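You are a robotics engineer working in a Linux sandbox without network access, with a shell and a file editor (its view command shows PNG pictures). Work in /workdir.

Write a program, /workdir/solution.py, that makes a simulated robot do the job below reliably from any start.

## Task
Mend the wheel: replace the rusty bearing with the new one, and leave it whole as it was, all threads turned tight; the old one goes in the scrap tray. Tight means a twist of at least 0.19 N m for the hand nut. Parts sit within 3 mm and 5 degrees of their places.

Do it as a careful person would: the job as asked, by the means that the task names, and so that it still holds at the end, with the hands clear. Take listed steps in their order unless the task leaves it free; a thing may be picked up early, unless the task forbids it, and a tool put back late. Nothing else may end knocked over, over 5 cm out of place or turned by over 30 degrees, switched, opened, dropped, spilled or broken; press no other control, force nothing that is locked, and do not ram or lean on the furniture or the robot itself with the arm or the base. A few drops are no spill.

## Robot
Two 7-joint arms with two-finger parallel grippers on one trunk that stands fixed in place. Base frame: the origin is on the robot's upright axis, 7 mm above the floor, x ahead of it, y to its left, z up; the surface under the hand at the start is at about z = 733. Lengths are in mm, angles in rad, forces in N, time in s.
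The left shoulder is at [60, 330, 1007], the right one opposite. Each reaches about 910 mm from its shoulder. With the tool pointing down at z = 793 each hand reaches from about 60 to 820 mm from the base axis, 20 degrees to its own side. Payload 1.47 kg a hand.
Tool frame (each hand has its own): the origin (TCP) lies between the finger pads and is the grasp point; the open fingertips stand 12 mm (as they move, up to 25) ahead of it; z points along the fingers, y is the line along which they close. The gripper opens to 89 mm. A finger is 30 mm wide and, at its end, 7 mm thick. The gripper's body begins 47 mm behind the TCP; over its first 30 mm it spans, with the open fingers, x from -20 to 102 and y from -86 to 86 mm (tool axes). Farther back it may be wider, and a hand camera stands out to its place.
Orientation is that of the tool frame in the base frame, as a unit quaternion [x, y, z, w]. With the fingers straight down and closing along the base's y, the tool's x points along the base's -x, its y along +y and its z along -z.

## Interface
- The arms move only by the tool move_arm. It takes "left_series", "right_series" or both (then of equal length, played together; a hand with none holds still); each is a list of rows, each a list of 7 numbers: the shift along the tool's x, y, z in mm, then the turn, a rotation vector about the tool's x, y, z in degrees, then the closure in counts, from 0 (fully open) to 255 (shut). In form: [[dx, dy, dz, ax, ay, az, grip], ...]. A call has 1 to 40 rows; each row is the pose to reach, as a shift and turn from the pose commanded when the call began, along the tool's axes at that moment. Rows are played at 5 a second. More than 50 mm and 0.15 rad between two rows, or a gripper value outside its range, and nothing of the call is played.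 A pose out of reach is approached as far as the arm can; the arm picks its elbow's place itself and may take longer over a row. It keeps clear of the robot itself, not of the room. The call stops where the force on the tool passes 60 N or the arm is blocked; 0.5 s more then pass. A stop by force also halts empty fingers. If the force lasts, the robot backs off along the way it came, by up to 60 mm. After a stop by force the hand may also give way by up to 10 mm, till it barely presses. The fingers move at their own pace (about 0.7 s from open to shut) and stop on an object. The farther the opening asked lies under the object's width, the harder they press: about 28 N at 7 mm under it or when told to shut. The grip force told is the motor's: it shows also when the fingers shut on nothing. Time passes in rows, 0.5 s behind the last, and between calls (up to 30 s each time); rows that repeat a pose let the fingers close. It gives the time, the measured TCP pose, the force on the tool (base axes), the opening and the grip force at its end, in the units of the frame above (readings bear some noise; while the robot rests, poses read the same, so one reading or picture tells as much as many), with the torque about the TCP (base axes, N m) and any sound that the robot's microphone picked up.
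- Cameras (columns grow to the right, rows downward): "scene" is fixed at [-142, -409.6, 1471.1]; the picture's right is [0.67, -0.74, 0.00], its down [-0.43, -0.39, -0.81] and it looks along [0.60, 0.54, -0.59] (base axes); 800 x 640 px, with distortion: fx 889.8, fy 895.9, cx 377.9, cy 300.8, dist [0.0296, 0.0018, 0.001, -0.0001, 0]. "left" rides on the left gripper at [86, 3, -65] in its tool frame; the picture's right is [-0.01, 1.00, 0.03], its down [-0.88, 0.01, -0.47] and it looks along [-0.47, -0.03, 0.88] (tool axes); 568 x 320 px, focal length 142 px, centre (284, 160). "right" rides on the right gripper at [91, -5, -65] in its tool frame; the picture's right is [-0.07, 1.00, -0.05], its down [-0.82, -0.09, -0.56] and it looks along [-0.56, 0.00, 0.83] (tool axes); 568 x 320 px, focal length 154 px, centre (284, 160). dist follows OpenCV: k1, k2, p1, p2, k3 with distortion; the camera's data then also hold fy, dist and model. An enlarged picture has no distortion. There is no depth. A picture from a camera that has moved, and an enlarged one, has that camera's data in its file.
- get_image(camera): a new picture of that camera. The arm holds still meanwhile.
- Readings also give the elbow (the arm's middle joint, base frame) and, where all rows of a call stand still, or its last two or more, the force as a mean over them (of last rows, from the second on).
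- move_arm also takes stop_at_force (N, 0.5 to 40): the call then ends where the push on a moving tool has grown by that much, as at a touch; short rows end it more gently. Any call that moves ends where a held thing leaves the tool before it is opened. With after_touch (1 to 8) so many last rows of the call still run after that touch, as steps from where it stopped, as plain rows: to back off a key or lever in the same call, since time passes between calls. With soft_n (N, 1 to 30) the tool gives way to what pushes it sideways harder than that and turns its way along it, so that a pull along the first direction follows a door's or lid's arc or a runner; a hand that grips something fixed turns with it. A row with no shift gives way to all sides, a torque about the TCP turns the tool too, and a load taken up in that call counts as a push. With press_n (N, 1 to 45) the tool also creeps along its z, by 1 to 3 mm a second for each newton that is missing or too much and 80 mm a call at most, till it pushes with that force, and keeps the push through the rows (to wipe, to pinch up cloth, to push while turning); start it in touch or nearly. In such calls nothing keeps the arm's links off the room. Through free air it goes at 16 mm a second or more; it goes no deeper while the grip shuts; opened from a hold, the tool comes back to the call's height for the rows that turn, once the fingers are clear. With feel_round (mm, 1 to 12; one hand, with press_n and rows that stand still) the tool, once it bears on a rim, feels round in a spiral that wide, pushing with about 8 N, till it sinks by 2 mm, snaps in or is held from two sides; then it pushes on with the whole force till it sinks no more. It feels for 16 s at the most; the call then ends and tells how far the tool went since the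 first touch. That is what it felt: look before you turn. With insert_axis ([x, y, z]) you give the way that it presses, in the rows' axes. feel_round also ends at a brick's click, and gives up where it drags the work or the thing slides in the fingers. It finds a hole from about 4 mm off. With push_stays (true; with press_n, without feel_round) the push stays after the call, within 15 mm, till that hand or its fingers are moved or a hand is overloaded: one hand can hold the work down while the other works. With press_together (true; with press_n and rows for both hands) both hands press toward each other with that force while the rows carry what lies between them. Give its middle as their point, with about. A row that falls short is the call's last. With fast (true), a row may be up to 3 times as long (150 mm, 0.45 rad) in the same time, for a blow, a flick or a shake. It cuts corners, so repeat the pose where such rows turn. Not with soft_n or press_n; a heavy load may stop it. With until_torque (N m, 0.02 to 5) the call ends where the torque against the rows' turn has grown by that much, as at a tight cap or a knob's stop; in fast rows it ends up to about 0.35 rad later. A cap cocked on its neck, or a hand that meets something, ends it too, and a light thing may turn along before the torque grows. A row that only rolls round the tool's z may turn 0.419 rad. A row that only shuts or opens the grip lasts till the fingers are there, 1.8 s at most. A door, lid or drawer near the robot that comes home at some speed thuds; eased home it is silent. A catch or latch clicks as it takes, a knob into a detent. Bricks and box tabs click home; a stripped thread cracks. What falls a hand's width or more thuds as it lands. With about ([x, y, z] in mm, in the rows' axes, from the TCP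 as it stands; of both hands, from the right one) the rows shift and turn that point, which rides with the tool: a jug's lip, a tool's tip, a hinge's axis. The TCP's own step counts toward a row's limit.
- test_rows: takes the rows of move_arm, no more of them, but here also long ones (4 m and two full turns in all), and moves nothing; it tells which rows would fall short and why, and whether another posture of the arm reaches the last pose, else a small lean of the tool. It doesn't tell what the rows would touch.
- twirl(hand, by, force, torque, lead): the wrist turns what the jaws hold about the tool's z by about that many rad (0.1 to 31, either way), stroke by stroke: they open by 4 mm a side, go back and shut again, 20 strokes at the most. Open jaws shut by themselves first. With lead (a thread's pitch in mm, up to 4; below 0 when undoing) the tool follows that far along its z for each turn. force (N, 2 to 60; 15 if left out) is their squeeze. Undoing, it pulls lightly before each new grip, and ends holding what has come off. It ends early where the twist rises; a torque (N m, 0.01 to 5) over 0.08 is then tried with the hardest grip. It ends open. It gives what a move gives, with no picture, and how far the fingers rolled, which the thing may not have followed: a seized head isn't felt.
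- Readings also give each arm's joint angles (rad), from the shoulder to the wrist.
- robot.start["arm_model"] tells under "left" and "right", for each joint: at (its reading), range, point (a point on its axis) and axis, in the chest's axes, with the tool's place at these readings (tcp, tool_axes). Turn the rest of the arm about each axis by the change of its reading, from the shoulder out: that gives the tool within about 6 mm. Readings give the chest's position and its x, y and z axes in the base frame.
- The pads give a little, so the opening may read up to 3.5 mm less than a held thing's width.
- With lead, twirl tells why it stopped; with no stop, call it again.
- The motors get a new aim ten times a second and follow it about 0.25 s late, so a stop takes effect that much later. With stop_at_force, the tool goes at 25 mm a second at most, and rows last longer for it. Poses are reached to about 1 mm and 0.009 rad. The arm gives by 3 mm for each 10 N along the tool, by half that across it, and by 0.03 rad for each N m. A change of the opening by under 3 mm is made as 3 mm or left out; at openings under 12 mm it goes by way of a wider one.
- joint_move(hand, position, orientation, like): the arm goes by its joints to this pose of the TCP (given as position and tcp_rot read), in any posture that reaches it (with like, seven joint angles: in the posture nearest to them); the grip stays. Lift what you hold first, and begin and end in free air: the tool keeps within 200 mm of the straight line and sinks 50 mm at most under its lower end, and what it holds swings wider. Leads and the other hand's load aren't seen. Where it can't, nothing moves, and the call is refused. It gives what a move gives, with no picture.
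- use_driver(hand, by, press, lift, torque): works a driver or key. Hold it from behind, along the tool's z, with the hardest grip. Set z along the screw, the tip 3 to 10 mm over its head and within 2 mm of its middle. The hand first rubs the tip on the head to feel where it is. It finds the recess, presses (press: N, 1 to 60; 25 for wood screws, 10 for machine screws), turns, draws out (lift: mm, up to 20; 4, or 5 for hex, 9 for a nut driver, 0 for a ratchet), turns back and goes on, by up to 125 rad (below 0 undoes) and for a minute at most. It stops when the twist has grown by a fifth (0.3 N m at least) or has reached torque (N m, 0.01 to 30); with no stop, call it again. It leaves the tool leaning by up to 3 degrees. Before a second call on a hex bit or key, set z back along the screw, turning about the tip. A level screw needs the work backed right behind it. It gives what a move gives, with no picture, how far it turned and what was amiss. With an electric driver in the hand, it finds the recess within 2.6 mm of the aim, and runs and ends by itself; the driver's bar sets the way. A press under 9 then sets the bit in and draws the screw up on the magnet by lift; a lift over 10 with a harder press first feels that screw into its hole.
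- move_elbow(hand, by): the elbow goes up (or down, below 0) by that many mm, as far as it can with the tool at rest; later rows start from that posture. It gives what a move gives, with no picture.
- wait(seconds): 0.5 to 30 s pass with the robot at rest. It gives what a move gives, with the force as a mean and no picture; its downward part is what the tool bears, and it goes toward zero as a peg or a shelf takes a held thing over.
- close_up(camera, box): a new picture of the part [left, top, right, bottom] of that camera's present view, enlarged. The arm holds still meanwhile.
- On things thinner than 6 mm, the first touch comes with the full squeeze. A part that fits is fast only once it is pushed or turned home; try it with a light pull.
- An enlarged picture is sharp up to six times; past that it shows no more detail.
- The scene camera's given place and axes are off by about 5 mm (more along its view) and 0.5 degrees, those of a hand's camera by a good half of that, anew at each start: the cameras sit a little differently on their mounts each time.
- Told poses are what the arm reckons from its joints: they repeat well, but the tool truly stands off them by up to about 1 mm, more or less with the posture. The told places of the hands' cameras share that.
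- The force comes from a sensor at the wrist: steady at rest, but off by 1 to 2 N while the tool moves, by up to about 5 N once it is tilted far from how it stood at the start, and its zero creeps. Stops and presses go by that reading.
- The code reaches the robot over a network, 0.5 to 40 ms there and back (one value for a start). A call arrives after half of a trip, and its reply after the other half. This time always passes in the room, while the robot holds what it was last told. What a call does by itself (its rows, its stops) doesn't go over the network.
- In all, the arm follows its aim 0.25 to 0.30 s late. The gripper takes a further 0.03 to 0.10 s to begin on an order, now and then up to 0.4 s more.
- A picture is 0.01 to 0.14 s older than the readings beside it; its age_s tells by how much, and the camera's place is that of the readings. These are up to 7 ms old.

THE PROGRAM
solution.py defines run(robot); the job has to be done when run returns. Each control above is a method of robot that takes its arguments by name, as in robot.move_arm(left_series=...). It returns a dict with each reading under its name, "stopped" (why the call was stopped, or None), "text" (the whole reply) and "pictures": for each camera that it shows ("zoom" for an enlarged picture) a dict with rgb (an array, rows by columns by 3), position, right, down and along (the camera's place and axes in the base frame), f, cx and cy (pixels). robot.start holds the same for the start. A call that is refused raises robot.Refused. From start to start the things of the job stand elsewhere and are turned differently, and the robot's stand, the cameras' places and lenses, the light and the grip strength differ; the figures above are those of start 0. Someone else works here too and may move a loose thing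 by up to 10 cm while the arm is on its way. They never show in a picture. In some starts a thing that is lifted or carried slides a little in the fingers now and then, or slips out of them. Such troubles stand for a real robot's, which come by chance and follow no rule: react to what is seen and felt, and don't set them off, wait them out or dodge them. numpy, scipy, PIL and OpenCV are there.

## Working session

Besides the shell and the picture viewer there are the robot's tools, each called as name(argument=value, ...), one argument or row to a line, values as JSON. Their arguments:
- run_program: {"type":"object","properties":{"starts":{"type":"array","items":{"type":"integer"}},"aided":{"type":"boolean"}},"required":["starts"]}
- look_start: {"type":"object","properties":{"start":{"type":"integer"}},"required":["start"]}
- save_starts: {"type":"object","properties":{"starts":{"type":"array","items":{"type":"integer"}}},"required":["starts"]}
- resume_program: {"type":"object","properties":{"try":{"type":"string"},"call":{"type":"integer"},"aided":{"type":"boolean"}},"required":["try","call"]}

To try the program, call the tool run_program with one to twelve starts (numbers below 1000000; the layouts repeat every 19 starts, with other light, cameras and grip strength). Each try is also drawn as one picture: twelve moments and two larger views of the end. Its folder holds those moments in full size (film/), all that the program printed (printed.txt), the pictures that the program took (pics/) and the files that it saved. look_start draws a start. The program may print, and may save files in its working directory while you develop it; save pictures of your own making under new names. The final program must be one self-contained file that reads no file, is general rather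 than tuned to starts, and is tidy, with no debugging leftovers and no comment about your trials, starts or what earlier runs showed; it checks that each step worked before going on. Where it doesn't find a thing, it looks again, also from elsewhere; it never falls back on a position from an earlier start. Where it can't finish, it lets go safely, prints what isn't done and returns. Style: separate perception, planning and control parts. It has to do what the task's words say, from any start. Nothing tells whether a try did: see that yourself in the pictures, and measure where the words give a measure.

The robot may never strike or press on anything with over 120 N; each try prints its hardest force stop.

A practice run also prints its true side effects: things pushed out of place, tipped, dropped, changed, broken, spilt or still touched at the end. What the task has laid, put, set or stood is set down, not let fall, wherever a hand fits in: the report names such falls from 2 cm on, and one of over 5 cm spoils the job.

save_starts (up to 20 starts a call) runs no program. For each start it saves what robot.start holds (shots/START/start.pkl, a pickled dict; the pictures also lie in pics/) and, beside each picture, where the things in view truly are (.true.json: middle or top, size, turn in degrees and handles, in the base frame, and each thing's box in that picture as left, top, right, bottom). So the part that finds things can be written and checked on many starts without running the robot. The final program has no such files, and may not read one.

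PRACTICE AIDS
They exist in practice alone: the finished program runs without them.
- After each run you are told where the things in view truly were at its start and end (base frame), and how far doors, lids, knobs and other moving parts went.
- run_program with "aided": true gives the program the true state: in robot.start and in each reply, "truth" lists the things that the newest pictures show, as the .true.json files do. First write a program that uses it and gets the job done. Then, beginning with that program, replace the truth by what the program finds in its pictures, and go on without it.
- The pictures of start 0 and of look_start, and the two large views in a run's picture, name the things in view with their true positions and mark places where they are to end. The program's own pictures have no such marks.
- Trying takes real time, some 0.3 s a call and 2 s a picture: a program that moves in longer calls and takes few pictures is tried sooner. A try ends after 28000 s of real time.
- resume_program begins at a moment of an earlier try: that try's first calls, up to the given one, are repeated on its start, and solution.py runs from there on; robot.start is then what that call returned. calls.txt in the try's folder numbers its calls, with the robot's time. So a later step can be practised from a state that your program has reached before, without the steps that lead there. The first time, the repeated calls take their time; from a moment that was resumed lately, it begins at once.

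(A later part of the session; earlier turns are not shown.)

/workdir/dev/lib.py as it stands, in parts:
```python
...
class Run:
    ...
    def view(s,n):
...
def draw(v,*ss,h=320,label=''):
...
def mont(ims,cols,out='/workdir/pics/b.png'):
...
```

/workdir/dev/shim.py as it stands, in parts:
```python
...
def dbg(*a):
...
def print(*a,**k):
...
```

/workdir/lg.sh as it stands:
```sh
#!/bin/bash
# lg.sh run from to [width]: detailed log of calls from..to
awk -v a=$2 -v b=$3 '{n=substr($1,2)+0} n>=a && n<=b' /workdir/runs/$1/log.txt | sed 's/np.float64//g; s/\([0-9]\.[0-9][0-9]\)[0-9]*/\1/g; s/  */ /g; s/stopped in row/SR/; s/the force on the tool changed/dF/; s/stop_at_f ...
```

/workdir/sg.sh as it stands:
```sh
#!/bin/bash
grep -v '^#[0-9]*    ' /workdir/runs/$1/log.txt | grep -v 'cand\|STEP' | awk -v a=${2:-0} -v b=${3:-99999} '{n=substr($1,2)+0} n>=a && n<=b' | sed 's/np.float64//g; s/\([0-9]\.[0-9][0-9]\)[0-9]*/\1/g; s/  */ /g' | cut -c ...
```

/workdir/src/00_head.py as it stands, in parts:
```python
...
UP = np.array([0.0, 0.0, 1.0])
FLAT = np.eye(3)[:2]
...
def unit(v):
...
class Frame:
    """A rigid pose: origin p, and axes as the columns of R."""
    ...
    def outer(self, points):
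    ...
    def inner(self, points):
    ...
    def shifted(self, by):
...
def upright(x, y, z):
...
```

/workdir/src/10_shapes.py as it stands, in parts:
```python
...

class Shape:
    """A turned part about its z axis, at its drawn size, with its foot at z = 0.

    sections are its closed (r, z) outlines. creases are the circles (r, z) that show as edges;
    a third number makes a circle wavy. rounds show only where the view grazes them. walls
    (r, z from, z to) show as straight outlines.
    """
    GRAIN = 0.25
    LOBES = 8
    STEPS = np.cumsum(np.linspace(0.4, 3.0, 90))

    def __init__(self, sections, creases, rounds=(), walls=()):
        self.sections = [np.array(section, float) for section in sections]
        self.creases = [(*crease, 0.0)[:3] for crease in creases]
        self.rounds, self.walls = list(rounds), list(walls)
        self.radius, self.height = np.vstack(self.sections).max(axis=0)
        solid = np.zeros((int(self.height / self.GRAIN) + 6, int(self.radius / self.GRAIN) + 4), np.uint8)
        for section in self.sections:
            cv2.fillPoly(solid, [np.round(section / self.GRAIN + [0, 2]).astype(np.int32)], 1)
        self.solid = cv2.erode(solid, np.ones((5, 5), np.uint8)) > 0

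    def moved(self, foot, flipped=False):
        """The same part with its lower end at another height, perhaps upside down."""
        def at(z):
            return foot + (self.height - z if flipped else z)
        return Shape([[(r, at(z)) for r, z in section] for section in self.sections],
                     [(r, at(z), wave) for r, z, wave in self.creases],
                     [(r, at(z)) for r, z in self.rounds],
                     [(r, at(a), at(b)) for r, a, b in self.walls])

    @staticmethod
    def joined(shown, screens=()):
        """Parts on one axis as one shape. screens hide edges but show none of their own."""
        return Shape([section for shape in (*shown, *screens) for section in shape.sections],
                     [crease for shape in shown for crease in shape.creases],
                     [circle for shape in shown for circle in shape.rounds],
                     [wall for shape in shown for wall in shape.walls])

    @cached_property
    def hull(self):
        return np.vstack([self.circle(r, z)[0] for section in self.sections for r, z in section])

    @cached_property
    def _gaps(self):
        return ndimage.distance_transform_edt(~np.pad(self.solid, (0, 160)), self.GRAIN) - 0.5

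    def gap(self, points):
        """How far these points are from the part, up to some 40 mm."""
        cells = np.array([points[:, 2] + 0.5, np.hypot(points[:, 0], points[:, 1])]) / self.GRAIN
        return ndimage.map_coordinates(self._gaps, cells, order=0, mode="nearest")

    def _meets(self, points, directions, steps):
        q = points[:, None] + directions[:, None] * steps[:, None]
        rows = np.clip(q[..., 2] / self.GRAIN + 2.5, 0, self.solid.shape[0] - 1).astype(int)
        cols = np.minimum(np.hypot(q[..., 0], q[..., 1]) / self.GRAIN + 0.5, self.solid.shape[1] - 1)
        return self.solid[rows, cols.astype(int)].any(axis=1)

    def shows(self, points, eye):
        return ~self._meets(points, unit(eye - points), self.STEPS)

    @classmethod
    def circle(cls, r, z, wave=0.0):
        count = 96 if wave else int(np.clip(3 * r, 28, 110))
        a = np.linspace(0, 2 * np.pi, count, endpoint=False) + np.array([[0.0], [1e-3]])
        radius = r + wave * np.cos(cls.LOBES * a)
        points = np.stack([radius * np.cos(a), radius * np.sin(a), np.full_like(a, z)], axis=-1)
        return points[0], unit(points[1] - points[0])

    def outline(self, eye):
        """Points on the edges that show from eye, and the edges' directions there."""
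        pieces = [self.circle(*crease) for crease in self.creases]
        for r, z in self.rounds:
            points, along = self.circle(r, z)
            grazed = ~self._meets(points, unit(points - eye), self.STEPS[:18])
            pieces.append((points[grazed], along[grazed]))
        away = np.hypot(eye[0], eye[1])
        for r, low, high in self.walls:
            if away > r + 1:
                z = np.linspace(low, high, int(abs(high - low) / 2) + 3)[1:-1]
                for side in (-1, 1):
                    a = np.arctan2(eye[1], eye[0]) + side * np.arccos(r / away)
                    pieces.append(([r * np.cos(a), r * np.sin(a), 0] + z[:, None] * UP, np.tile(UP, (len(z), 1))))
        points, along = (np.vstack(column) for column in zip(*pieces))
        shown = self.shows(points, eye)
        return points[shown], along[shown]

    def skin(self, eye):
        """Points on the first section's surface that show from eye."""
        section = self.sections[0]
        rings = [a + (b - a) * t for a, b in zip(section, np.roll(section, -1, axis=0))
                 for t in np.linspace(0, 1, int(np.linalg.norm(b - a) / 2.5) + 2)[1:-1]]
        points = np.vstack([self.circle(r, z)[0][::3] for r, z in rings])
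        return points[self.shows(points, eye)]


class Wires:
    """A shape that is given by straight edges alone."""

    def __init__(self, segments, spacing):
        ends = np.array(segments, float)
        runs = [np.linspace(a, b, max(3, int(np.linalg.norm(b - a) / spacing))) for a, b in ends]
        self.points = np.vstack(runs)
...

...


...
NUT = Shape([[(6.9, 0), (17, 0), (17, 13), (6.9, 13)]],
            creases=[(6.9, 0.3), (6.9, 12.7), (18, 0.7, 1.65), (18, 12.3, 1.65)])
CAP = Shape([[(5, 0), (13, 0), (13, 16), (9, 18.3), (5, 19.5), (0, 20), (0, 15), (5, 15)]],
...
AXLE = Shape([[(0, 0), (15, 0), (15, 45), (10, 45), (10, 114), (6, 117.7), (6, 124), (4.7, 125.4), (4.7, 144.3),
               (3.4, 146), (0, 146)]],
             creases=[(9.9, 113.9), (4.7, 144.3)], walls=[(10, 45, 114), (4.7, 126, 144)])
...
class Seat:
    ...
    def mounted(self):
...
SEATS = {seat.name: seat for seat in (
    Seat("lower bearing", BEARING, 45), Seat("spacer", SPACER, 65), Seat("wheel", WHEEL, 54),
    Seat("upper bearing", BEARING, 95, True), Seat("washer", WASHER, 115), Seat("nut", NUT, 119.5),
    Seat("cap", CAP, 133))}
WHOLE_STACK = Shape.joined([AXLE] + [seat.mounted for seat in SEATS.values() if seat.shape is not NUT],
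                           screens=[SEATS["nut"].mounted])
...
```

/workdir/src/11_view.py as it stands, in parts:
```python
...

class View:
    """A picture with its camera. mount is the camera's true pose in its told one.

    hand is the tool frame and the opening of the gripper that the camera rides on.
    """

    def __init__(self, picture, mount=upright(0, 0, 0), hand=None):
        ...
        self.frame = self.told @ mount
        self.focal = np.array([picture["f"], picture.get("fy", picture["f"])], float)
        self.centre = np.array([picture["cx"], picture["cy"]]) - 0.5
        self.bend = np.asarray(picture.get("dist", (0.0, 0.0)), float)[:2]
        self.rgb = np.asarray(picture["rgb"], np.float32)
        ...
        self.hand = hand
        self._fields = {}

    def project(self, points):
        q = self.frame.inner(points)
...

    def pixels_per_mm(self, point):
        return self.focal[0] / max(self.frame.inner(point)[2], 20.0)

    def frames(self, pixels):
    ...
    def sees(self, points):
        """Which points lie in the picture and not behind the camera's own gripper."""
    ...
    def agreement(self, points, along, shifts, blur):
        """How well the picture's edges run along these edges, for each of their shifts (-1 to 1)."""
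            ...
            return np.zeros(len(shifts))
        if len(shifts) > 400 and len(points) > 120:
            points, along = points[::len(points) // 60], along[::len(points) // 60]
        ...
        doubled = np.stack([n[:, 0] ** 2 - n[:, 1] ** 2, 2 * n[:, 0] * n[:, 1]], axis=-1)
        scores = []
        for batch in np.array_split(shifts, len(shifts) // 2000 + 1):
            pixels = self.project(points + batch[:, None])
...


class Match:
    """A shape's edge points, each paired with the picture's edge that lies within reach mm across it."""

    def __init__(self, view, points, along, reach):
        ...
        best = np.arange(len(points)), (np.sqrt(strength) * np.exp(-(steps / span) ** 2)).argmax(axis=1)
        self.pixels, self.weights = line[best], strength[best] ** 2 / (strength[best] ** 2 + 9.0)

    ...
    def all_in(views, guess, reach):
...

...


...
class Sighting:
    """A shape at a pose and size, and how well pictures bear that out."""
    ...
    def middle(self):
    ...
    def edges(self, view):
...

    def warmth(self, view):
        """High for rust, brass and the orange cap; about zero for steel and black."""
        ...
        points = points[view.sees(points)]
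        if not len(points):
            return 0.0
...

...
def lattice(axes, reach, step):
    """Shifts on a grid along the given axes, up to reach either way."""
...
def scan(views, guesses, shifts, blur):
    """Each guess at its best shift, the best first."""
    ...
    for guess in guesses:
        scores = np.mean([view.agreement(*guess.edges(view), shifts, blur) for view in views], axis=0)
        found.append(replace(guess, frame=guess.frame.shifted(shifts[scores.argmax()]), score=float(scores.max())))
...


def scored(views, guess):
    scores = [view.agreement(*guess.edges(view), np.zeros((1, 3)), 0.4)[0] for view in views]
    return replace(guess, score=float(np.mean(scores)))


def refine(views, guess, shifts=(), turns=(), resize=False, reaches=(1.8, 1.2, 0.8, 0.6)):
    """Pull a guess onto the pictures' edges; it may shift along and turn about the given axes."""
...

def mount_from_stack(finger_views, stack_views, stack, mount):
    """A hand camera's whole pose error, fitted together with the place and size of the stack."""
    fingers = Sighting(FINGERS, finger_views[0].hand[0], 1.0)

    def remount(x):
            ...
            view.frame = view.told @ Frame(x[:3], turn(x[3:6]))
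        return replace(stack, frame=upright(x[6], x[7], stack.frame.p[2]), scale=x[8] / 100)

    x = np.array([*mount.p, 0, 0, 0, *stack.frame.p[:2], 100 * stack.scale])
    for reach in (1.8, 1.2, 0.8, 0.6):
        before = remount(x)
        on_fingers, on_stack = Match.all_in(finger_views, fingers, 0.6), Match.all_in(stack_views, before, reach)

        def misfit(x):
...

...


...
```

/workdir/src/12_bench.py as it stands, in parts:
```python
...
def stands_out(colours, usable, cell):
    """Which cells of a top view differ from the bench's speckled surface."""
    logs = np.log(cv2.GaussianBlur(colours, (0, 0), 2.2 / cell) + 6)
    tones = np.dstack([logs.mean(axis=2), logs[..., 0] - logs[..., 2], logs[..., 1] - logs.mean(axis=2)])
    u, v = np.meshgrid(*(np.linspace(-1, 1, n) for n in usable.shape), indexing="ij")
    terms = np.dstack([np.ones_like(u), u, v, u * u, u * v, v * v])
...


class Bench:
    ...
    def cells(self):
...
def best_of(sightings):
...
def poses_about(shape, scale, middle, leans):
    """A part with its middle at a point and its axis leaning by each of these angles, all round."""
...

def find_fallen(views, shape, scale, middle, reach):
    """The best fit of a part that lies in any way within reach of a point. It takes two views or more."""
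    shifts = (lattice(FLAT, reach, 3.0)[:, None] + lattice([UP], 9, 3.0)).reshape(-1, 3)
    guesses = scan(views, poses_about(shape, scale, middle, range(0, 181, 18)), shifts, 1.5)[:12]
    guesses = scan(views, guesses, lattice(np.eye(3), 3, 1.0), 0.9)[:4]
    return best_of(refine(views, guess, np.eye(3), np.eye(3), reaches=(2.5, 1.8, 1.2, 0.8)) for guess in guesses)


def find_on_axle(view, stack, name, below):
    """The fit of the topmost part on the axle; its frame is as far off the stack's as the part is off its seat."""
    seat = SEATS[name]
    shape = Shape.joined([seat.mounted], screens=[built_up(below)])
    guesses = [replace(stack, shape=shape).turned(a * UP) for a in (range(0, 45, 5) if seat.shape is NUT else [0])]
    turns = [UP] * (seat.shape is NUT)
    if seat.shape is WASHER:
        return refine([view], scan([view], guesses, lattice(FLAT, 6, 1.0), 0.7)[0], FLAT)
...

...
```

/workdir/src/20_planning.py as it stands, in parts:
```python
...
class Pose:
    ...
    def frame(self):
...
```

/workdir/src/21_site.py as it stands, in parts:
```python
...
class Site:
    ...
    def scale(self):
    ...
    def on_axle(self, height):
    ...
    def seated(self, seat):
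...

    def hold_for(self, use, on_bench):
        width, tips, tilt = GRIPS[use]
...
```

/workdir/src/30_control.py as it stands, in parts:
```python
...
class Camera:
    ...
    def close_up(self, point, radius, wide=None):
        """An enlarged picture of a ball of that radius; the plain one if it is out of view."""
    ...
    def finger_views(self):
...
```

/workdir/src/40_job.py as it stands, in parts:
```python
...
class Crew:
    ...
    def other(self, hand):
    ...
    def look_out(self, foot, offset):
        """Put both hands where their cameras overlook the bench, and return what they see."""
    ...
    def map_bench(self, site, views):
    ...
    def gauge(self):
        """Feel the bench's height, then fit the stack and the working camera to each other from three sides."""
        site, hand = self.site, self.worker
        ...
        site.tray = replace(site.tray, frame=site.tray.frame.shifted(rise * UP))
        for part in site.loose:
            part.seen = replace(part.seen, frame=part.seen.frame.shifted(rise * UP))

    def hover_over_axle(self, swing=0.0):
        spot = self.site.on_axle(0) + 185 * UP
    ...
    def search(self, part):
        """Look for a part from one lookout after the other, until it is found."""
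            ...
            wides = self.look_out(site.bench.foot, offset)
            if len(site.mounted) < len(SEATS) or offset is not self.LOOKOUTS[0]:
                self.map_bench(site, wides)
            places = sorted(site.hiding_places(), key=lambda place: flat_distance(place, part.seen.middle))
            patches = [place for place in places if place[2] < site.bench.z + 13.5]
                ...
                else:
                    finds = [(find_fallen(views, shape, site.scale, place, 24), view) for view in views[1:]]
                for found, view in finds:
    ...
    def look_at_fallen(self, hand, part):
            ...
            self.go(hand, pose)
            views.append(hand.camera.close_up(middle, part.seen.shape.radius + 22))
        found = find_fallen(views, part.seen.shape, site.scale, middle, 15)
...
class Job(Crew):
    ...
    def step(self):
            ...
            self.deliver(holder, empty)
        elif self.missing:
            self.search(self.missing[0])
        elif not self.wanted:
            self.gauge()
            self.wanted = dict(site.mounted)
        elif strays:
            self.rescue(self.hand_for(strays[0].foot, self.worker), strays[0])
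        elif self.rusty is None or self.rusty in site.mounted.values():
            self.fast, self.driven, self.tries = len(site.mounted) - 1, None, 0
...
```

View /workdir/pics/b.png

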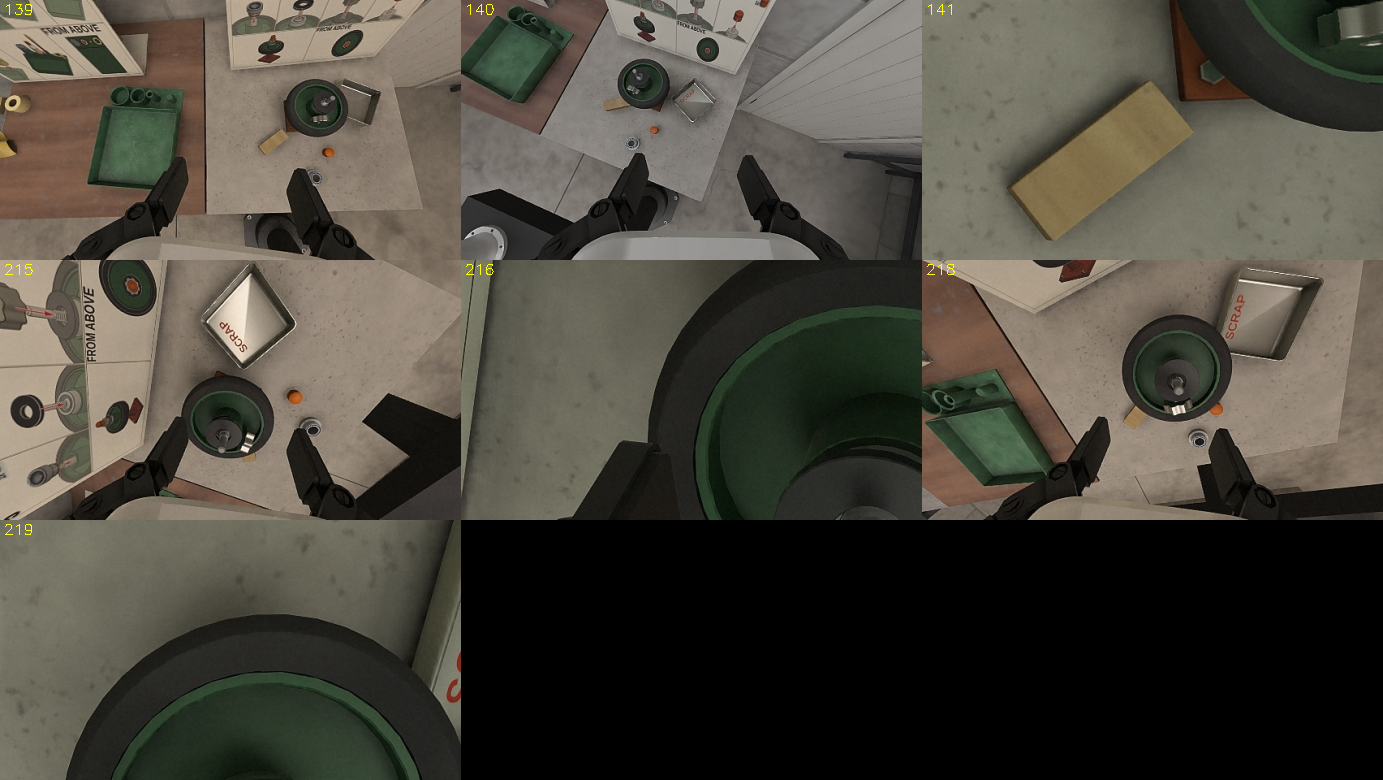

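```bash
cd /workdir && python - <<'E'
def sub(f,a,b):
    s=open(f).read(); assert s.count(a)==1,(f,a,s.count(a)); open(f,'w').write(s.replace(a,b))
f='src/11_view.py'
sub(f,'''    hand is the tool frame and the opening of the gripper that the camera rides on.
    """
''','''    hand is the tool frame and the opening of the gripper that the camera rides on. Once the view has been
    told what to expect, depth is each pixel's distance and strange how unlike its colour is to that.
    """
''')
sub(f,'''        self._fields = {}

''','''        self.depth = self.strange = None
        self._fields = {}

''')
sub(f,'''    @staticmethod
    def sample(image, pixels):''','''    def expect(self, faces, materials):
        """Take note of the known things, given as four-cornered faces, each with a number for its material."""
        distances, corners = self.frame.inner(faces)[..., 2], self.project(faces)
        shown = (distances.min(axis=1) > 20) & ((corners.max(axis=1) > 0) & (corners.min(axis=1) < self.size)).all(axis=1)
        canvas = np.full((*self.rgb.shape[:2], 2), (0, 9999), np.float32)
        for i in sorted(np.flatnonzero(shown), key=lambda i: -distances[i].mean()):
            cv2.fillConvexPoly(canvas, np.round(corners[i]).astype(np.int32), (int(materials[i]), distances[i].max()))
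        tones, odd = tones_of(cv2.GaussianBlur(self.rgb, (0, 0), 1.5)), np.zeros(canvas.shape[:2], np.float32)
        for material in np.unique(canvas[..., 0]):
            area = canvas[..., 0] == material
            odd[area] = np.linalg.norm((tones[area] - np.median(tones[area], axis=0)) / [0.5, 0.2, 0.13], axis=1)
        self.depth, self.strange = canvas[..., 1].copy(), odd ** 4 / (1 + odd ** 4)
        return self

    def in_front(self, points):
        """Which points are not hidden by what the view expects."""
        if self.depth is None:
            return np.ones(points.shape[:-1], bool)
        return self.frame.inner(points)[..., 2] < self.sample(self.depth, self.project(points)) + 2

    @staticmethod
    def sample(image, pixels):''')
sub(f,'''class View:''','''def tones_of(rgb):
    """Brightness, warmth and greenness, on a logarithmic scale."""
    logs = np.log(rgb + 6)
    return np.stack([logs.mean(axis=-1), logs[..., 0] - logs[..., 2], logs[..., 1] - logs.mean(axis=-1)], axis=-1)


class View:''')
sub(f,'''strength[best] ** 2 / (strength[best] ** 2 + 9.0)''','''view.in_front(points) * strength[best] ** 2 / (strength[best] ** 2 + 9.0)''')
sub('src/12_bench.py','''    logs = np.log(cv2.GaussianBlur(colours, (0, 0), 2.2 / cell) + 6)
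    tones = np.dstack([logs.mean(axis=2), logs[..., 0] - logs[..., 2], logs[..., 1] - logs.mean(axis=2)])
''','''    tones = tones_of(cv2.GaussianBlur(colours, (0, 0), 2.2 / cell))
''')
sub('src/10_shapes.py','''    @cached_property
    def _gaps(self):''','''    @cached_property
    def faces(self):
        """The surface as small faces with four corners."""
        a = np.linspace(0, 2 * np.pi, 24 + int(self.radius / 2))
        strips = []
        for section in self.sections:
            for start, end in zip(section, np.roll(section, -1, axis=0)):
                r, z = np.linspace(start, end, int(np.linalg.norm(end - start) / 6) + 2).T[..., None]
                strips.append(quads(np.stack([r * np.cos(a), r * np.sin(a), z + 0 * a], axis=-1)))
        return np.vstack(strips)

    @cached_property
    def _gaps(self):''')
sub('src/10_shapes.py','''class Shape:''','''def quads(grid):
    """The four-cornered faces between the points of a grid."""
    return np.stack([grid[:-1, :-1], grid[:-1, 1:], grid[1:, 1:], grid[1:, :-1]], axis=2).reshape(-1, 4, 3)


class Shape:''')
E
grep -m1 ' stack' runs/016_start6/log.txt
cat > /tmp/a.py <<'E'
exec(open('/workdir/dev/lib.py').read())
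r=Run('016_start6')
foot=np.array([689.9,72.3,743.]); sc=0.98
names=list(SEATS)[:5]
things=[AXLE]+[SEATS[n].mounted for n in names]
faces=np.vstack([foot+sc*t.faces for t in things]); mats=np.concatenate([2*i+1+(np.hypot(*t.faces.mean(1).T[:2])>57) for i,t in enumerate(things)])
ims=[];ims2=[]
for n in (161,162,173,174):
    v=r.view(n); t=time.time(); v.expect(faces,mats); print(time.time()-t,len(faces))
    ims.append(draw(v,h=270)); v.rgb=np.dstack([v.strange*255]*3); ims2.append(draw(v,h=270))
mont(ims+ims2,4)
E
python /tmp/a.py
```

```text
#59 stack [689.97  72.54 743.  ] 0.9729540276827506 0.8712009191931216
0.07276797294616699 6370
0.07667303085327148 6370
0.07434463500976562 6370
0.07833743095397949 6370
```

View /workdir/pics/b.png

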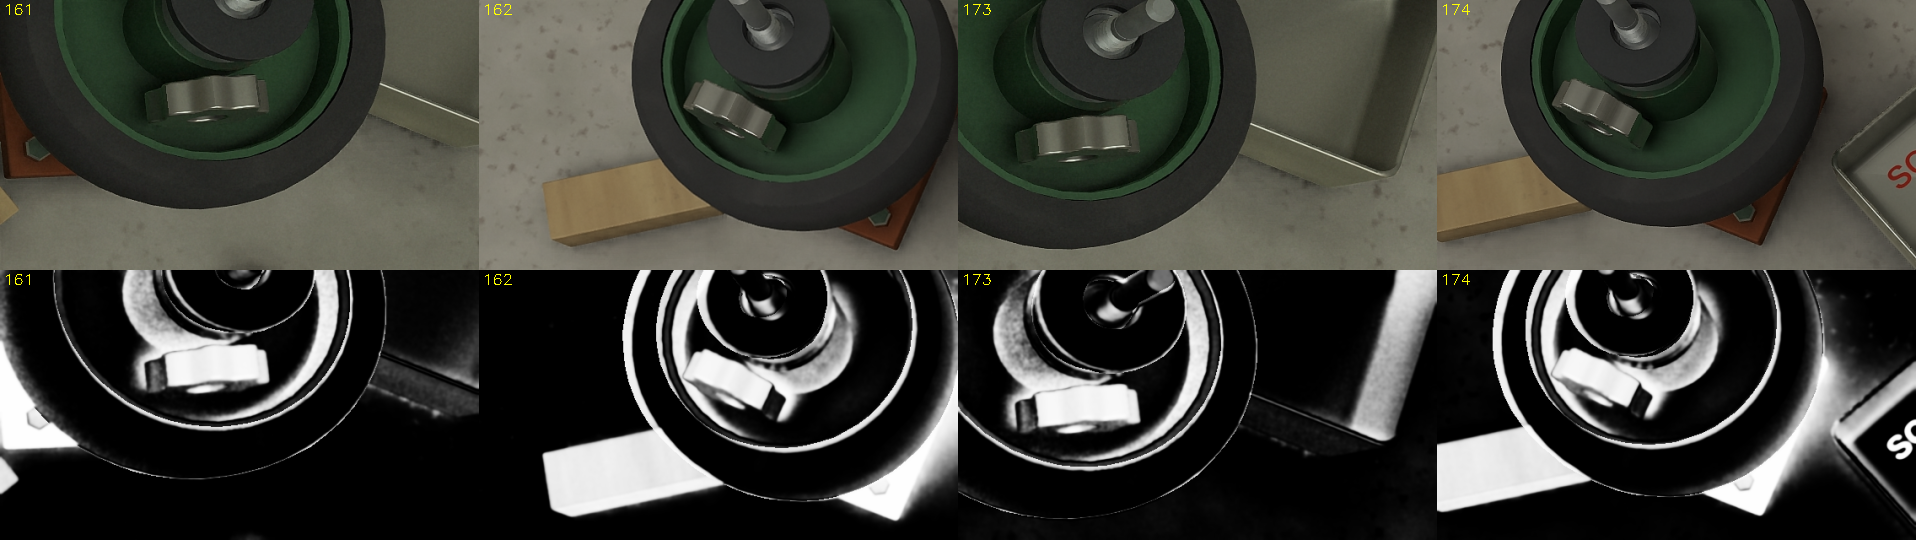

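```bash
cd /workdir && cat > dev/ed.py <<'E'
def sub(f,a,b):
    import glob
    f=glob.glob(f'/workdir/src/{f}*')[0] if f[0].isdigit() else f
    s=open(f).read(); assert s.count(a)==1,(f,a,s.count(a)); open(f,'w').write(s.replace(a,b))
def between(f,a,b,new):
    import glob
    f=glob.glob(f'/workdir/src/{f}*')[0] if f[0].isdigit() else f
    s=open(f).read(); assert s.count(a)==1,(f,a,s.count(a)); i=s.index(a); j=s.index(b,i+1); open(f,'w').write(s[:i]+new+s[j:])
E
python - <<'E'
exec(open('/workdir/dev/ed.py').read())
between('10','        away = np.hypot(eye[0], eye[1])','        points, along = (np.vstack','''        for r, low, high, wave in self.walls:
            ring, along = self.circle(r, 0, wave, 360)
            facing = np.cross(along, eye - ring)[:, 2] > 0
            line = np.linspace(low * UP, high * UP, int(abs(high - low) / 2) + 3)[1:-1]
            pieces += [(point + line, 0 * line + UP) for point in ring[facing != np.roll(facing, 1)]]
''')
sub('10','''    def circle(cls, r, z, wave=0.0):
        count = 96 if wave else int(np.clip(3 * r, 28, 110))''','''    def circle(cls, r, z, wave=0.0, count=None):
        count = count or (96 if wave else int(np.clip(3 * r, 28, 110)))''')
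sub('10','self.rounds, self.walls = list(rounds), list(walls)','self.rounds, self.walls = list(rounds), [(*wall, 0.0)[:4] for wall in walls]')
sub('10','[(r, at(a), at(b)) for r, a, b in self.walls]','[(r, at(a), at(b), wave) for r, a, b, wave in self.walls]')
sub('10','(18, 0.7, 1.65), (18, 12.3, 1.65)])','(18, 0.7, 1.65), (18, 12.3, 1.65)], walls=[(18, 0.7, 12.3, 1.65)])')
sub('10','''creases are the circles (r, z) that show as edges;
    a third number makes a circle wavy. rounds show only where the view grazes them. walls
    (r, z from, z to) show as straight outlines.''','''creases are the circles (r, z) that show as edges.
    rounds show only where the view grazes them. walls (r, z from, z to) show as straight outlines.
    One more number makes a crease or a wall wavy.''')
sub('10','''    def faces(self):
        """The surface as small faces with four corners."""''','''    def surfaces(self):
        """Each ring-shaped surface, as small faces with four corners."""''')
sub('10','return np.vstack(strips)','return strips')
sub('11','''    def expect(self, faces, materials):
        """Take note of the known things, given as four-cornered faces, each with a number for its material."""
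''','''    def expect(self, surfaces):
        """Take note of the known things, given as evenly coloured surfaces of four-cornered faces."""
        faces, materials = np.vstack(surfaces), np.repeat(np.arange(len(surfaces)), [len(faces) for faces in surfaces])
''')
between('11','''        scores = []
        for batch in''','class Match','''        weights = np.ones(len(points)) if self.depth is None else np.exp(4 * doubled @ doubled.T).sum(axis=1) ** -0.7
        scores = []
        for batch in np.array_split(shifts, len(shifts) // 2000 + 1):
            pixels, shown = self.project(points + batch[:, None]), self.in_front(points + batch[:, None])
            agreed = (self.sample(edges, pixels) * doubled).sum(axis=-1) * self.frames(pixels) * shown
            scores.append(agreed @ weights / ((0.4 + 0.6 * shown) @ weights))
        return np.concatenate(scores)


''')
between('11','    def warmth(self, view):','        if not len(points):','''    def skin(self, view):
        points = self.frame.outer(self.shape.skin(self.frame.inner(view.frame.p) / self.scale) * self.scale)
        return points[view.sees(points)]

    def rating(self, view, shifts, blur):
        """The edges' agreement at each shift, marked down where the view shows just what it expects."""
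        scores = view.agreement(*self.edges(view), shifts, blur)
        if view.depth is None or not scores.any():
            return scores
        skin = np.vstack([self.middle, self.skin(view)])
        skin = skin[::len(skin) // 30 + 1] + shifts[:, None]
        shown = view.in_front(skin)
        strange = (view.sample(view.strange, view.project(skin)) * shown).sum(axis=1) / (shown.sum(axis=1) + 1)
        return scores * np.minimum(0.5 + strange, 1)

    def warmth(self, view):
        """High for rust, brass and the orange cap; about zero for steel and black."""
        points = self.skin(view)
''')
sub('11','[view.agreement(*guess.edges(view), shifts, blur) for view in views]','[guess.rating(view, shifts, blur) for view in views]')
sub('11','[view.agreement(*guess.edges(view), np.zeros((1, 3)), 0.4)[0] for view in views]','[guess.rating(view, np.zeros((1, 3)), 0.4)[0] for view in views]')
sub('11','''def mount_from_stack(finger_views, stack_views, stack, mount):
    """A hand camera's whole pose error, fitted together with the place and size of the stack."""''','''def mount_from_stack(finger_views, stack_views, stack, mount):
    """A hand camera's whole pose error. With several views, the place and size of the stack are fitted too."""''')
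sub('11','''        return replace(stack, frame=upright(x[6], x[7], stack.frame.p[2]), scale=x[8] / 100)

    x = np.array([*mount.p, 0, 0, 0, *stack.frame.p[:2], 100 * stack.scale])''','''        return replace(stack, frame=upright(x[6], x[7], stack.frame.p[2]), scale=x[8] / 100) if len(x) > 6 else stack

    x = np.array([*mount.p, 0, 0, 0] + [*stack.frame.p[:2], 100 * stack.scale] * (len(stack_views) > 1))''')
sub('21','''    def hold_for(self, use, on_bench):''','''    def surfaces(self, but):
        """The surfaces of the bench, the axle and all parts but one."""
        parts = [part.seen for part in (*self.mounted.values(), *self.loose) if part is not but]
        return [quads(self.bench.cells[::6, ::6] - 2 * UP)] + [
            thing.frame.outer(faces * self.scale)
            for thing in (replace(self.stack, shape=AXLE), *parts) for faces in thing.shape.surfaces]

    def hold_for(self, use, on_bench):''')
between('40','''        for part in site.loose:
            part.seen = replace(part.seen, frame=part.seen.frame.shifted(rise * UP))''','    def hover_over_axle','''        for name, part in site.mounted.items():
            part.seen = site.seated(SEATS[name])
        self.look_out(site.bench.foot, self.LOOKOUTS[0])
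        camera = self.other(hand).camera
        views = [camera.close_up(site.on_axle(90), 100)]
        camera.mount = mount_from_stack(camera.finger_views(), views, site.stack, camera.mount)[0]
        dbg("helper", scored(views, site.stack).score, camera.mount.p, Rotation.from_matrix(camera.mount.R).as_rotvec(degrees=True))

''')
sub('11','''    for reach in (1.8, 1.2, 0.8, 0.6):
        before''','''    for reach in (1.8, 1.2, 0.8, 0.6):
        before''')
sub('11','''        on_fingers, on_stack = Match.all_in(finger_views, fingers, 0.6), Match.all_in(stack_views, before, reach)
''','''        on_fingers, on_stack = Match.all_in(finger_views, fingers, 0.6), Match.all_in(stack_views, before, reach)
''')
sub('11','''        before = remount(x)
''','''        before = scan(stack_views, [remount(x)], lattice(FLAT, 12 * (reach > 1.5), 1.0), 1.0)[0]
''')
sub('40','''        elif self.missing:
            self.search(self.missing[0])
        elif not self.wanted:
            self.gauge()
            self.wanted = dict(site.mounted)
''','''        elif not self.wanted:
            self.gauge()
            self.wanted = dict(site.mounted)
        elif self.missing:
            self.search(self.missing[0])
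''')
sub('40','then fit the stack and the working camera to each other from three sides."""','fit the stack and the working camera to each other, then the other camera."""')
sub('40','''            if len(site.mounted) < len(SEATS) or offset is not self.LOOKOUTS[0]:
                self.map_bench(site, wides)
''','''            self.map_bench(site, wides)
''')
sub('40','''                    finds = [(find_fallen(views, shape, site.scale, place, 24), view) for view in views[1:]]''','''                    views = [view.expect(site.surfaces(part)) for view in views]
                    finds = [(find_fallen(views, shape, site.scale, place, 24), view) for view in views[1:]]''')
sub('40','''            views.append(hand.camera.close_up(middle, part.seen.shape.radius + 22))''','''            views.append(hand.camera.close_up(middle, part.seen.shape.radius + 22).expect(site.surfaces(part)))''')
E
cat > /tmp/a.py <<'E'
exec(open('/workdir/dev/lib.py').read())
r=Run('016_start6')
foot=np.array([689.97,72.54,743.]); sc=0.973
stack=Sighting(WHOLE_STACK,upright(*foot),sc)
print([(n,r.by[n][1][0]) for n in r.by if n<18])
fv=[r.view(13),r.view(14)]; sv=[r.view(16)]
m,s=mount_from_stack(fv,sv,stack,Frame(*r.by[16][3])); print(m.p,Rotation.from_matrix(m.R).as_rotvec(degrees=True),s.score)
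names=list(SEATS)[:5]
things=[AXLE]+[SEATS[n].mounted for n in names]
g=np.dstack([*np.meshgrid(np.arange(-300,301,15),np.arange(-300,301,15)),np.zeros((41,41))])+foot
surf=[quads(g)]+[foot+sc*f for t in things for f in t.surfaces]
ims=[]
for n,place in ((162,(641,72,839)),(212,(737,72,839)),(164,(656,106,758)),(198,(689,24,758))):
    vs=[r.view(n-1),r.view(n)]; vs[1].frame=vs[1].told@m
    t=time.time(); [v.expect(surf) for v in vs]
    f=find_fallen(vs,NUT,sc,np.array(place,float),24); print(n,f.middle,f.axis,f.score,time.time()-t)
    ims+=[draw(v,f,h=220) for v in vs]
    if n==162:
        for v in vs: v.rgb=np.dstack([v.strange*255]*3); ims.append(draw(v,h=220))
mont(ims[:8],4)
E
python /tmp/a.py
```

```text
[(1, 'l'), (2, 'r'), (3, 's'), (7, 'l'), (8, 'r'), (9, 'l'), (10, 'l'), (11, 'l'), (12, 'r'), (13, 'r'), (14, 'r'), (15, 'l'), (16, 'r')]
[2.49 1.16 2.57] [ 0.23 -0.47  0.15] 0.848511813457754
162 [654.95  78.32 839.88] [1.   0.03 0.03] 0.38936699482675835 20.168997049331665
212 [749.13  69.72 829.41] [ 0.96 -0.02  0.27] 0.14956353508966125 19.8686740398407
164 [652.17 108.04 763.4 ] [-0.12  0.38  0.92] 0.17172408463533895 19.531574726104736
198 [666.36  37.11 763.59] [-0.13 -0.32  0.94] 0.14709840498752969 17.257107973098755
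```

View /workdir/pics/b.png

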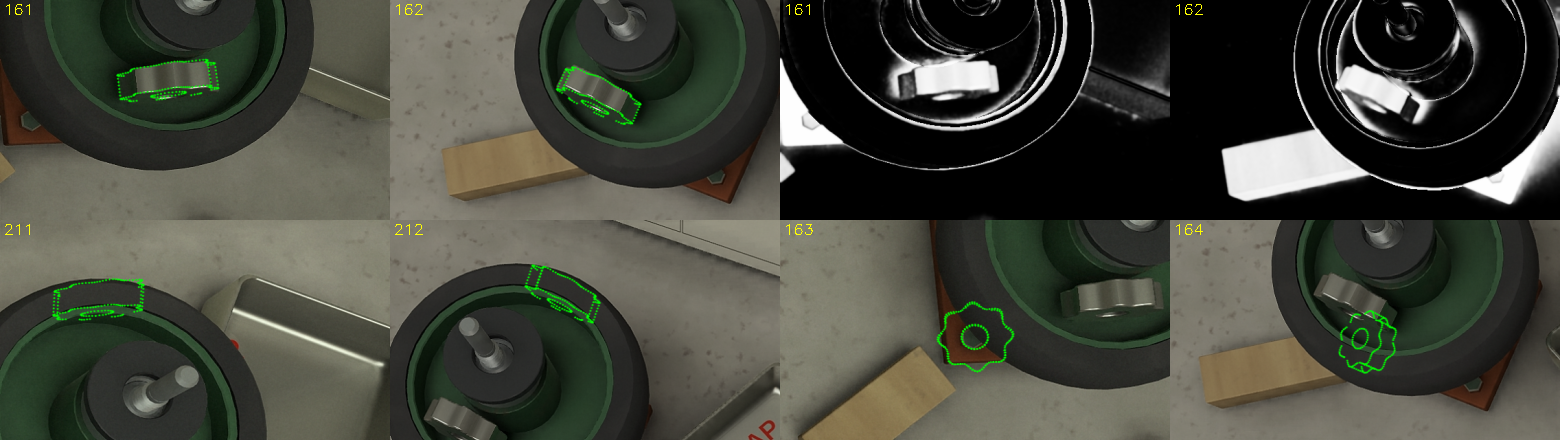

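```bash
cd /workdir && python - <<'E'
exec(open('/workdir/dev/ed.py').read())
between('11','    def project(self, points):','    def pixels_per_mm','''    def _pixels(self, x, y, z):
        x, y = x / np.maximum(z, 1), y / np.maximum(z, 1)
        if any(self.bend):
            r2 = np.minimum(x * x + y * y, 1)
            x, y = np.stack([x, y]) * (1 + self.bend[0] * r2 + self.bend[1] * r2 ** 2)
        return x * self.focal[0] + self.centre[0], y * self.focal[1] + self.centre[1]

    def project(self, points):
        return np.stack(self._pixels(*np.moveaxis(self.frame.inner(points), -1, 0)), axis=-1)

''')
sub('11','''        self.focal = np.array([picture["f"], picture.get("fy", picture["f"])], float)
        self.centre = np.array([picture["cx"], picture["cy"]]) - 0.5
        self.bend = np.asarray(picture.get("dist", (0.0, 0.0)), float)[:2]''','''        self.focal = float(picture["f"]), float(picture.get("fy", picture["f"]))
        self.centre = float(picture["cx"]) - 0.5, float(picture["cy"]) - 0.5
        self.bend = [float(k) for k in picture.get("dist", (0, 0))[:2]]''')
between('11','    def in_front(self, points):','    @staticmethod\n    def sample','''    def probe(self, image, points, shifts):
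        """For each shift of the points: the image's values there, and which of them nothing expected hides."""
        x, y, z = np.float32(self.frame.inner(points).T[:, None]) + np.float32((shifts @ self.frame.R).T[..., None])
        maps = self._pixels(x, y, z)
        shown = np.ones(z.shape, bool) if self.depth is None else z < cv2.remap(self.depth, *maps, cv2.INTER_NEAREST) + 2
        return cv2.remap(image, *maps, cv2.INTER_LINEAR), shown

''')
between('11','''        for batch in np.array_split(shifts''','        return np.concatenate(scores)','''        for batch in np.array_split(shifts, len(shifts) // 2000 + 1):
            values, shown = self.probe(edges, points, batch)
            agreed = sum((values[..., i] * shown) @ np.float32(doubled[:, i] * weights) for i in (0, 1))
            scores.append(agreed / (0.4 * weights.sum() + 0.6 * (shown @ np.float32(weights))))
''')
sub('11','''        self.pixels, self.weights = line[best], view.in_front(points) * strength[best] ** 2 / (strength[best] ** 2 + 9.0)''','''        shown = view.probe(view.rgb, points, np.zeros((1, 3)))[1][0]
        self.pixels, self.weights = line[best], shown * strength[best] ** 2 / (strength[best] ** 2 + 9.0)''')
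between('11','        skin = skin[::len(skin) // 30','    def warmth','''        strange, shown = view.probe(view.strange, skin[::len(skin) // 30 + 1], shifts)
        return scores * np.minimum(0.5 + (strange * shown).sum(axis=1) / (shown.sum(axis=1) + 1), 1)

''')
between('10','    def skin(self, eye):','class Wires','''    @cached_property
    def _skin(self):
        section = self.sections[0]
        rings = [a + (b - a) * t for a, b in zip(section, np.roll(section, -1, axis=0))
                 for t in np.linspace(0, 1, int(np.linalg.norm(b - a) / 2.5) + 2)[1:-1]]
        points = np.vstack([self.circle(r, z)[0] for r, z in rings])
        return points[np.linspace(0, len(points) - 1, 200).astype(int)]

    def skin(self, eye):
        """Points on the first section's surface that show from eye."""
        return self._skin[self.shows(self._skin, eye)]


''')
sub('10','''        return ~self._meets(points, unit(eye - points), self.STEPS)''','''        farthest = np.linalg.norm(points, axis=1).max(initial=0) + np.hypot(self.radius, self.height)
        return ~self._meets(points, unit(eye - points), self.STEPS[self.STEPS < farthest])''')
sub('10','''    @classmethod
    def circle(''','''    @classmethod
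    @cache
    def circle(''')
between('12','def find_fallen','def find_on_axle','''def find_fallen(views, shape, scale, middle, reach):
    """The best fit of a part that lies in any way within reach of a point, in views that know what to expect."""
    shifts = (lattice(FLAT, reach, 3.0)[:, None] + lattice([UP], 12, 3.0)).reshape(-1, 3)
    likely = np.ones(len(shifts))
    for view in views:
        size = int(1.5 * shape.radius * view.pixels_per_mm(middle)) + 1
        strange, shown = view.probe(cv2.blur(view.strange, (size, size)), middle[None], shifts)
        likely = np.minimum(likely, np.where(shown, strange, 1)[:, 0])
    shifts = shifts[likely >= min(likely.max(), 0.2)]
    guesses = scan(views, poses_about(shape, scale, middle, range(0, 181, 18)), shifts, 1.5)[:12]
    guesses = scan(views, guesses, lattice(np.eye(3), 3, 1.0), 0.9)[:4]
    return best_of(refine(views, guess, np.eye(3), np.eye(3), reaches=(2.5, 1.8, 1.2, 0.8)) for guess in guesses)


''')
sub('11','''        if len(shifts) > 400 and len(points) > 120:''','''        if (len(shifts) > 400 or blur > 1.2) and len(points) > 120:''')
E
python /tmp/a.py; python -m cProfile -s tottime /tmp/a.py | sed -n 7,20p | cut -c1-130
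```

```text
[(1, 'l'), (2, 'r'), (3, 's'), (7, 'l'), (8, 'r'), (9, 'l'), (10, 'l'), (11, 'l'), (12, 'r'), (13, 'r'), (14, 'r'), (15, 'l'), (16, 'r')]
[2.49 1.16 2.57] [ 0.23 -0.47  0.15] 0.8485142479600413
162 [654.95  78.32 839.88] [1.   0.03 0.03] 0.3925801710735715 4.003044366836548
212 [749.31  50.57 826.33] [ 0.83 -0.33  0.45] 0.13784409205899362 2.191364288330078
164 [653.34 107.26 761.17] [-0.23  0.35  0.91] 0.16941464307544238 5.983307361602783
198 [661.47  20.84 799.02] [-0.15 -0.32  0.93] 0.14048761727342032 5.064908981323242
         4168749 function calls (4145804 primitive calls) in 19.434 seconds

   Ordered by: internal time

   ncalls  tottime  percall  cumtime  percall filename:lineno(function)
     6311    4.554    0.001    9.692    0.002 11_view.py:80(probe)
    13165    3.940    0.000    3.940    0.000 {remap}
     5127    1.636    0.000    1.831    0.000 10_shapes.py:72(_meets)
   220777    1.350    0.000    1.350    0.000 {method 'reduce' of 'numpy.ufunc' objects}
    25421    1.344    0.000    1.354    0.000 11_view.py:33(_pixels)
    11631    0.713    0.000    0.713    0.000 11_view.py:123(<genexpr>)
     2629    0.262    0.000    9.785    0.004 11_view.py:110(agreement)
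     5055    0.248    0.000    1.167    0.000 11_view.py:49(sees)
     2769    0.242    0.000    2.149    0.001 10_shapes.py:91(outline)
```

```bash
cd /workdir && f(){ ./lg.sh $1 $2 $3 250 | sed 's/ q=\[[^]]*\]//; s/move_ . //; s/(left hand)//; s/(right hand)//' | grep -v STEP | cut -c1-175; }; f 016_start3 237 244; f 016_start3 289 292;  f 016_start3 362 364; f 016_start3 460 464; f 016_start3 481 494; grep -c . runs/016_start3/log.txt; for s in 1 4 9 13; do echo == $s; grep -o "^#[0-9]* \|heard[^']*" runs/016_start$s/log.txt | grep -B1 heard | tr -d '\n'; echo; ./sg.sh 016_start$s | grep 'put on\|pressed\|tight' | cut -d' ' -f2- | tr '\n' ';'; done
```

```text
#237 t=302.5 p=[610. 35. 807.4] h=-27.8 tl=40.2 F=[-0.8,0.0,-1.4] Mz=0.03 o=42.0 {'saf': 5} 
#238 t=304.4 p=[610. 35.1 803.4] h=-27.9 tl=40.3 F=[-1.0,0.0,-0.3] Mz=0.05 o=42.0 {'saf': 5} ['SR 7 : dF']
#238 put on lower bearing -0.03
#239 t=309.4 p=[612.3 33.6 787.1] h=-28.2 tl=41.5 F=[-5.0,3.0,25.8] Mz=0.06 o=40.3 {'saf': 30} 
#239 TROUBLE there is nothing to bear on 
#240 wait l t=311.4 p=[612.3 33.5 787.1] h=-28.2 tl=41.5 F=[-4.9,3.0,25.8] Mz=0.04 o=40.3 {'seconds': 1.5} 
#241 t=312.4 p=[612.1 34.3 784.3] h=-28.4 tl=40.9 F=[1.9,-1.8,-2.6] Mz=0.02 o=40.3 {'saf': 4} ['SR 1 : dF']
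#242 t=313.4 p=[610.6 35.4 785.5] h=-28.3 tl=40.2 F=[-0.8,0.0,-0.5] Mz=0.04 o=55.7 
#243 t=315.1 p=[610.9 35.2 815.8] h=-27.8 tl=40.0 F=[-0.8,0.0,-0.7] Mz=0.03 o=55.7 {'saf': 15} 
#244 t=316.9 p=[612.9 34.2 910.3] h=-28.0 tl=25.6 F=[-0.4,-0.2,-0.3] Mz=0.02 o=88.8 ['left hand out of reach,approached as far as the arm can: row 6 (row 6: joint 1 at its end
#244 TROUBLE the left arm did not get there: None 
#289 t=381.9 p=[614.6 32.9 842.5] h=-28.1 tl=0.1 F=[-0.6,0.2,-2.6] Mz=0.01 o=46.3 {'saf': 5} 
#290 t=383.6 p=[614.9 33.3 839. ] h=-28.1 tl=0.1 F=[-0.7,0.1,-2.0] Mz=0.01 o=46.3 {'saf': 5} ['SR 6 : dF']
#290 put on wheel 0.17
#291 t=387.7 p=[616.8 32. 833.4] h=-28.1 tl=0.4 F=[-1.2,0.0,0.2] Mz=0.0 o=46.3 {'saf': 30} ['SR 18 : dF']
#291 pressed -5.42 0
#292 t=388.6 p=[617.8 32.3 833.5] h=-28.1 tl=0.4 F=[-0.6,0.2,-0.2] Mz=0.0 o=60.0 
#362 t=472.4 p=[612.9 34.5 885.4] h=127.7 tl=0.5 F=[-2.1,2.2,-3.4] Mz=0.0 o=35.5 {'saf': 5} 
#363 t=473.5 p=[613. 34.4 885.4] h=127.8 tl=0.5 F=[-2.6,2.2,0.2] Mz=0.0 o=35.5 {'saf': 5} ['SR 3 : dF']
#363 put on nut 2.10
#364 t=474.4 p=[613. 34.4 885.4] h=127.8 tl=0.5 F=[-1.3,0.7,0.1] Mz=0.0 o=35.5 {'until_torque': 0.15} ['SR 2 : the torque grew by the amount asked']
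#460 t=588.6 p=[613.8 33. 875.3] h=148.8 tl=0.0 F=[-0.5,-0.1,-0.8] Mz=0.0 o=49.9 
#461 t=589.7 p=[614. 33.2 875.6] h=148.8 tl=0.0 F=[-0.7,0.1,-0.6] Mz=0.0 o=35.5 
#462 t=594.4 p=[613.1 33.9 874.7] h=-10.6 tl=-0.2 F=[-5.5,2.0,0.6] Mz=0.02 o=35.5 {'until_torque': 0.15} 
#463 t=597.1 p=[613.6 33.8 874.3] h=-76.4 tl=-0.2 F=[-1.2,0.9,-0.7] Mz=-0.13 o=35.5 {'until_torque': 0.15} ['SR 9 : the torque grew by the amount asked']
#464 t=597.8 p=[613.6 34.1 874.2] h=-81.1 tl=-0.3 F=[-1.0,-0.3,-0.8] Mz=0.73 o=36.5 
#464 tight 0.73
#481 t=617.7 p=[614. 33.8 897.6] h=-28.2 tl=-0.1 F=[-0.7,0.2,-0.7] Mz=0.0 o=24.7 {'saf': 5} ['SR 1 : dF']
#481 put on cap 9.66
#482 t=620.6 p=[613.4 33.6 888.8] h=-28.2 tl=0.5 F=[-0.3,0.2,0.0] Mz=0.01 o=24.7 {'press_n': 10,'feel_round': 5,'insert_axis': [0.00,-0.00,0.99]} ['the left tool went since th
#483 t=622.0 p=[613.4 33.6 888.8] h=-28.2 tl=0.5 F=[-0.3,0.3,-0.1] Mz=0.0 o=24.7 {'saf': 5} ['SR 4 : dF']
#483 put on cap 0.86
#484 t=626.0 p=[614.5 33.5 884.9] h=-28.2 tl=0.9 F=[-0.6,-0.8,1.7] Mz=0.0 o=24.5 {'saf': 30} ['SR 17 : dF']
#484 pressed -3.03 0
#485 t=626.9 p=[614.1 33.7 883.4] h=-28.2 tl=0.3 F=[-0.7,0.2,-0.6] Mz=0.0 o=38.4 
#486 t=628.0 p=[613.8 34.1 916.2] h=-28.2 tl=0.3 F=[-0.4,0.1,-0.7] Mz=0.0 o=38.4 
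#487 t=629.3 p=[613.3 33.7 916.6] h=-28.2 tl=-0.4 F=[-0.5,0.3,-0.7] Mz=0.0 o=88.3 
#489 seat cap [0. 0. 1.51] 0.91 warmth 1.2
#490 t=631.0 p=[613.2 33.7 912.9] h=-28.1 tl=-0.1 F=[-0.5,0.6,-0.8] Mz=0.0 o=0.0 
#491 t=631.7 p=[613.2 33.6 909.9] h=-28.1 tl=-0.1 F=[-0.6,0.2,-0.6] Mz=0.01 o=0.0 {'saf': 5} 
#492 t=633.7 p=[613.8 33.6 904.5] h=-28.1 tl=-0.1 F=[-0.7,0.1,0.2] Mz=0.01 o=0.0 {'saf': 5} ['SR 8 : dF']
#493 t=637.9 p=[614.2 33.5 904.5] h=-28.4 tl=0.2 F=[-0.9,1.1,2.6] Mz=0.01 o=0.0 {'saf': 40} ['SR 18 : dF']
#494 t=638.8 p=[613.6 33.9 912.7] h=-28.2 tl=0.2 F=[-0.6,0.2,-0.9] Mz=0.0 o=0.0 
511
== 1
#68 heard: pop--#333 heard: snap
put on upper bearing 2.44;pressed -1.55 0;put on washer -0.51;put on nut -0.07;tight 1.09;put on cap 9.34;put on cap 0.94;pressed -0.45 1;== 4
#67 heard: pop--#234 heard: thud
put on lower bearing 44.40;put on lower bearing 0.30;put on spacer 0.19;put on wheel 2.89;pressed -4.20 0;put on upper bearing 6.99;put on upper bearing 2.89;pressed -1.60 0;put on washer -0.11;put on nut 1.68;tight 0.52;put on cap 10.28;put on cap 1.18;pressed -3.71 0;== 9
#64 heard: pop--#523 heard: snap
put on lower bearing 0.04;pressed -0.45 0;put on spacer -0.19;put on wheel 3.51;pressed -0.08 0;put on upper bearing -0.06;pressed -0.86 0;put on washer 0.08;put on nut 3.58;tight 0.75;put on cap 1.32;pressed 1.62 0;== 13
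#75 heard: pop--#165 heard: thud--#487 heard: snap
put on upper bearing 5.66;put on upper bearing 1.96;pressed -1.03 0;put on washer -0.43;put on nut 3.31;tight 0.6;put on cap 1.13;pressed -1.66 1;
```

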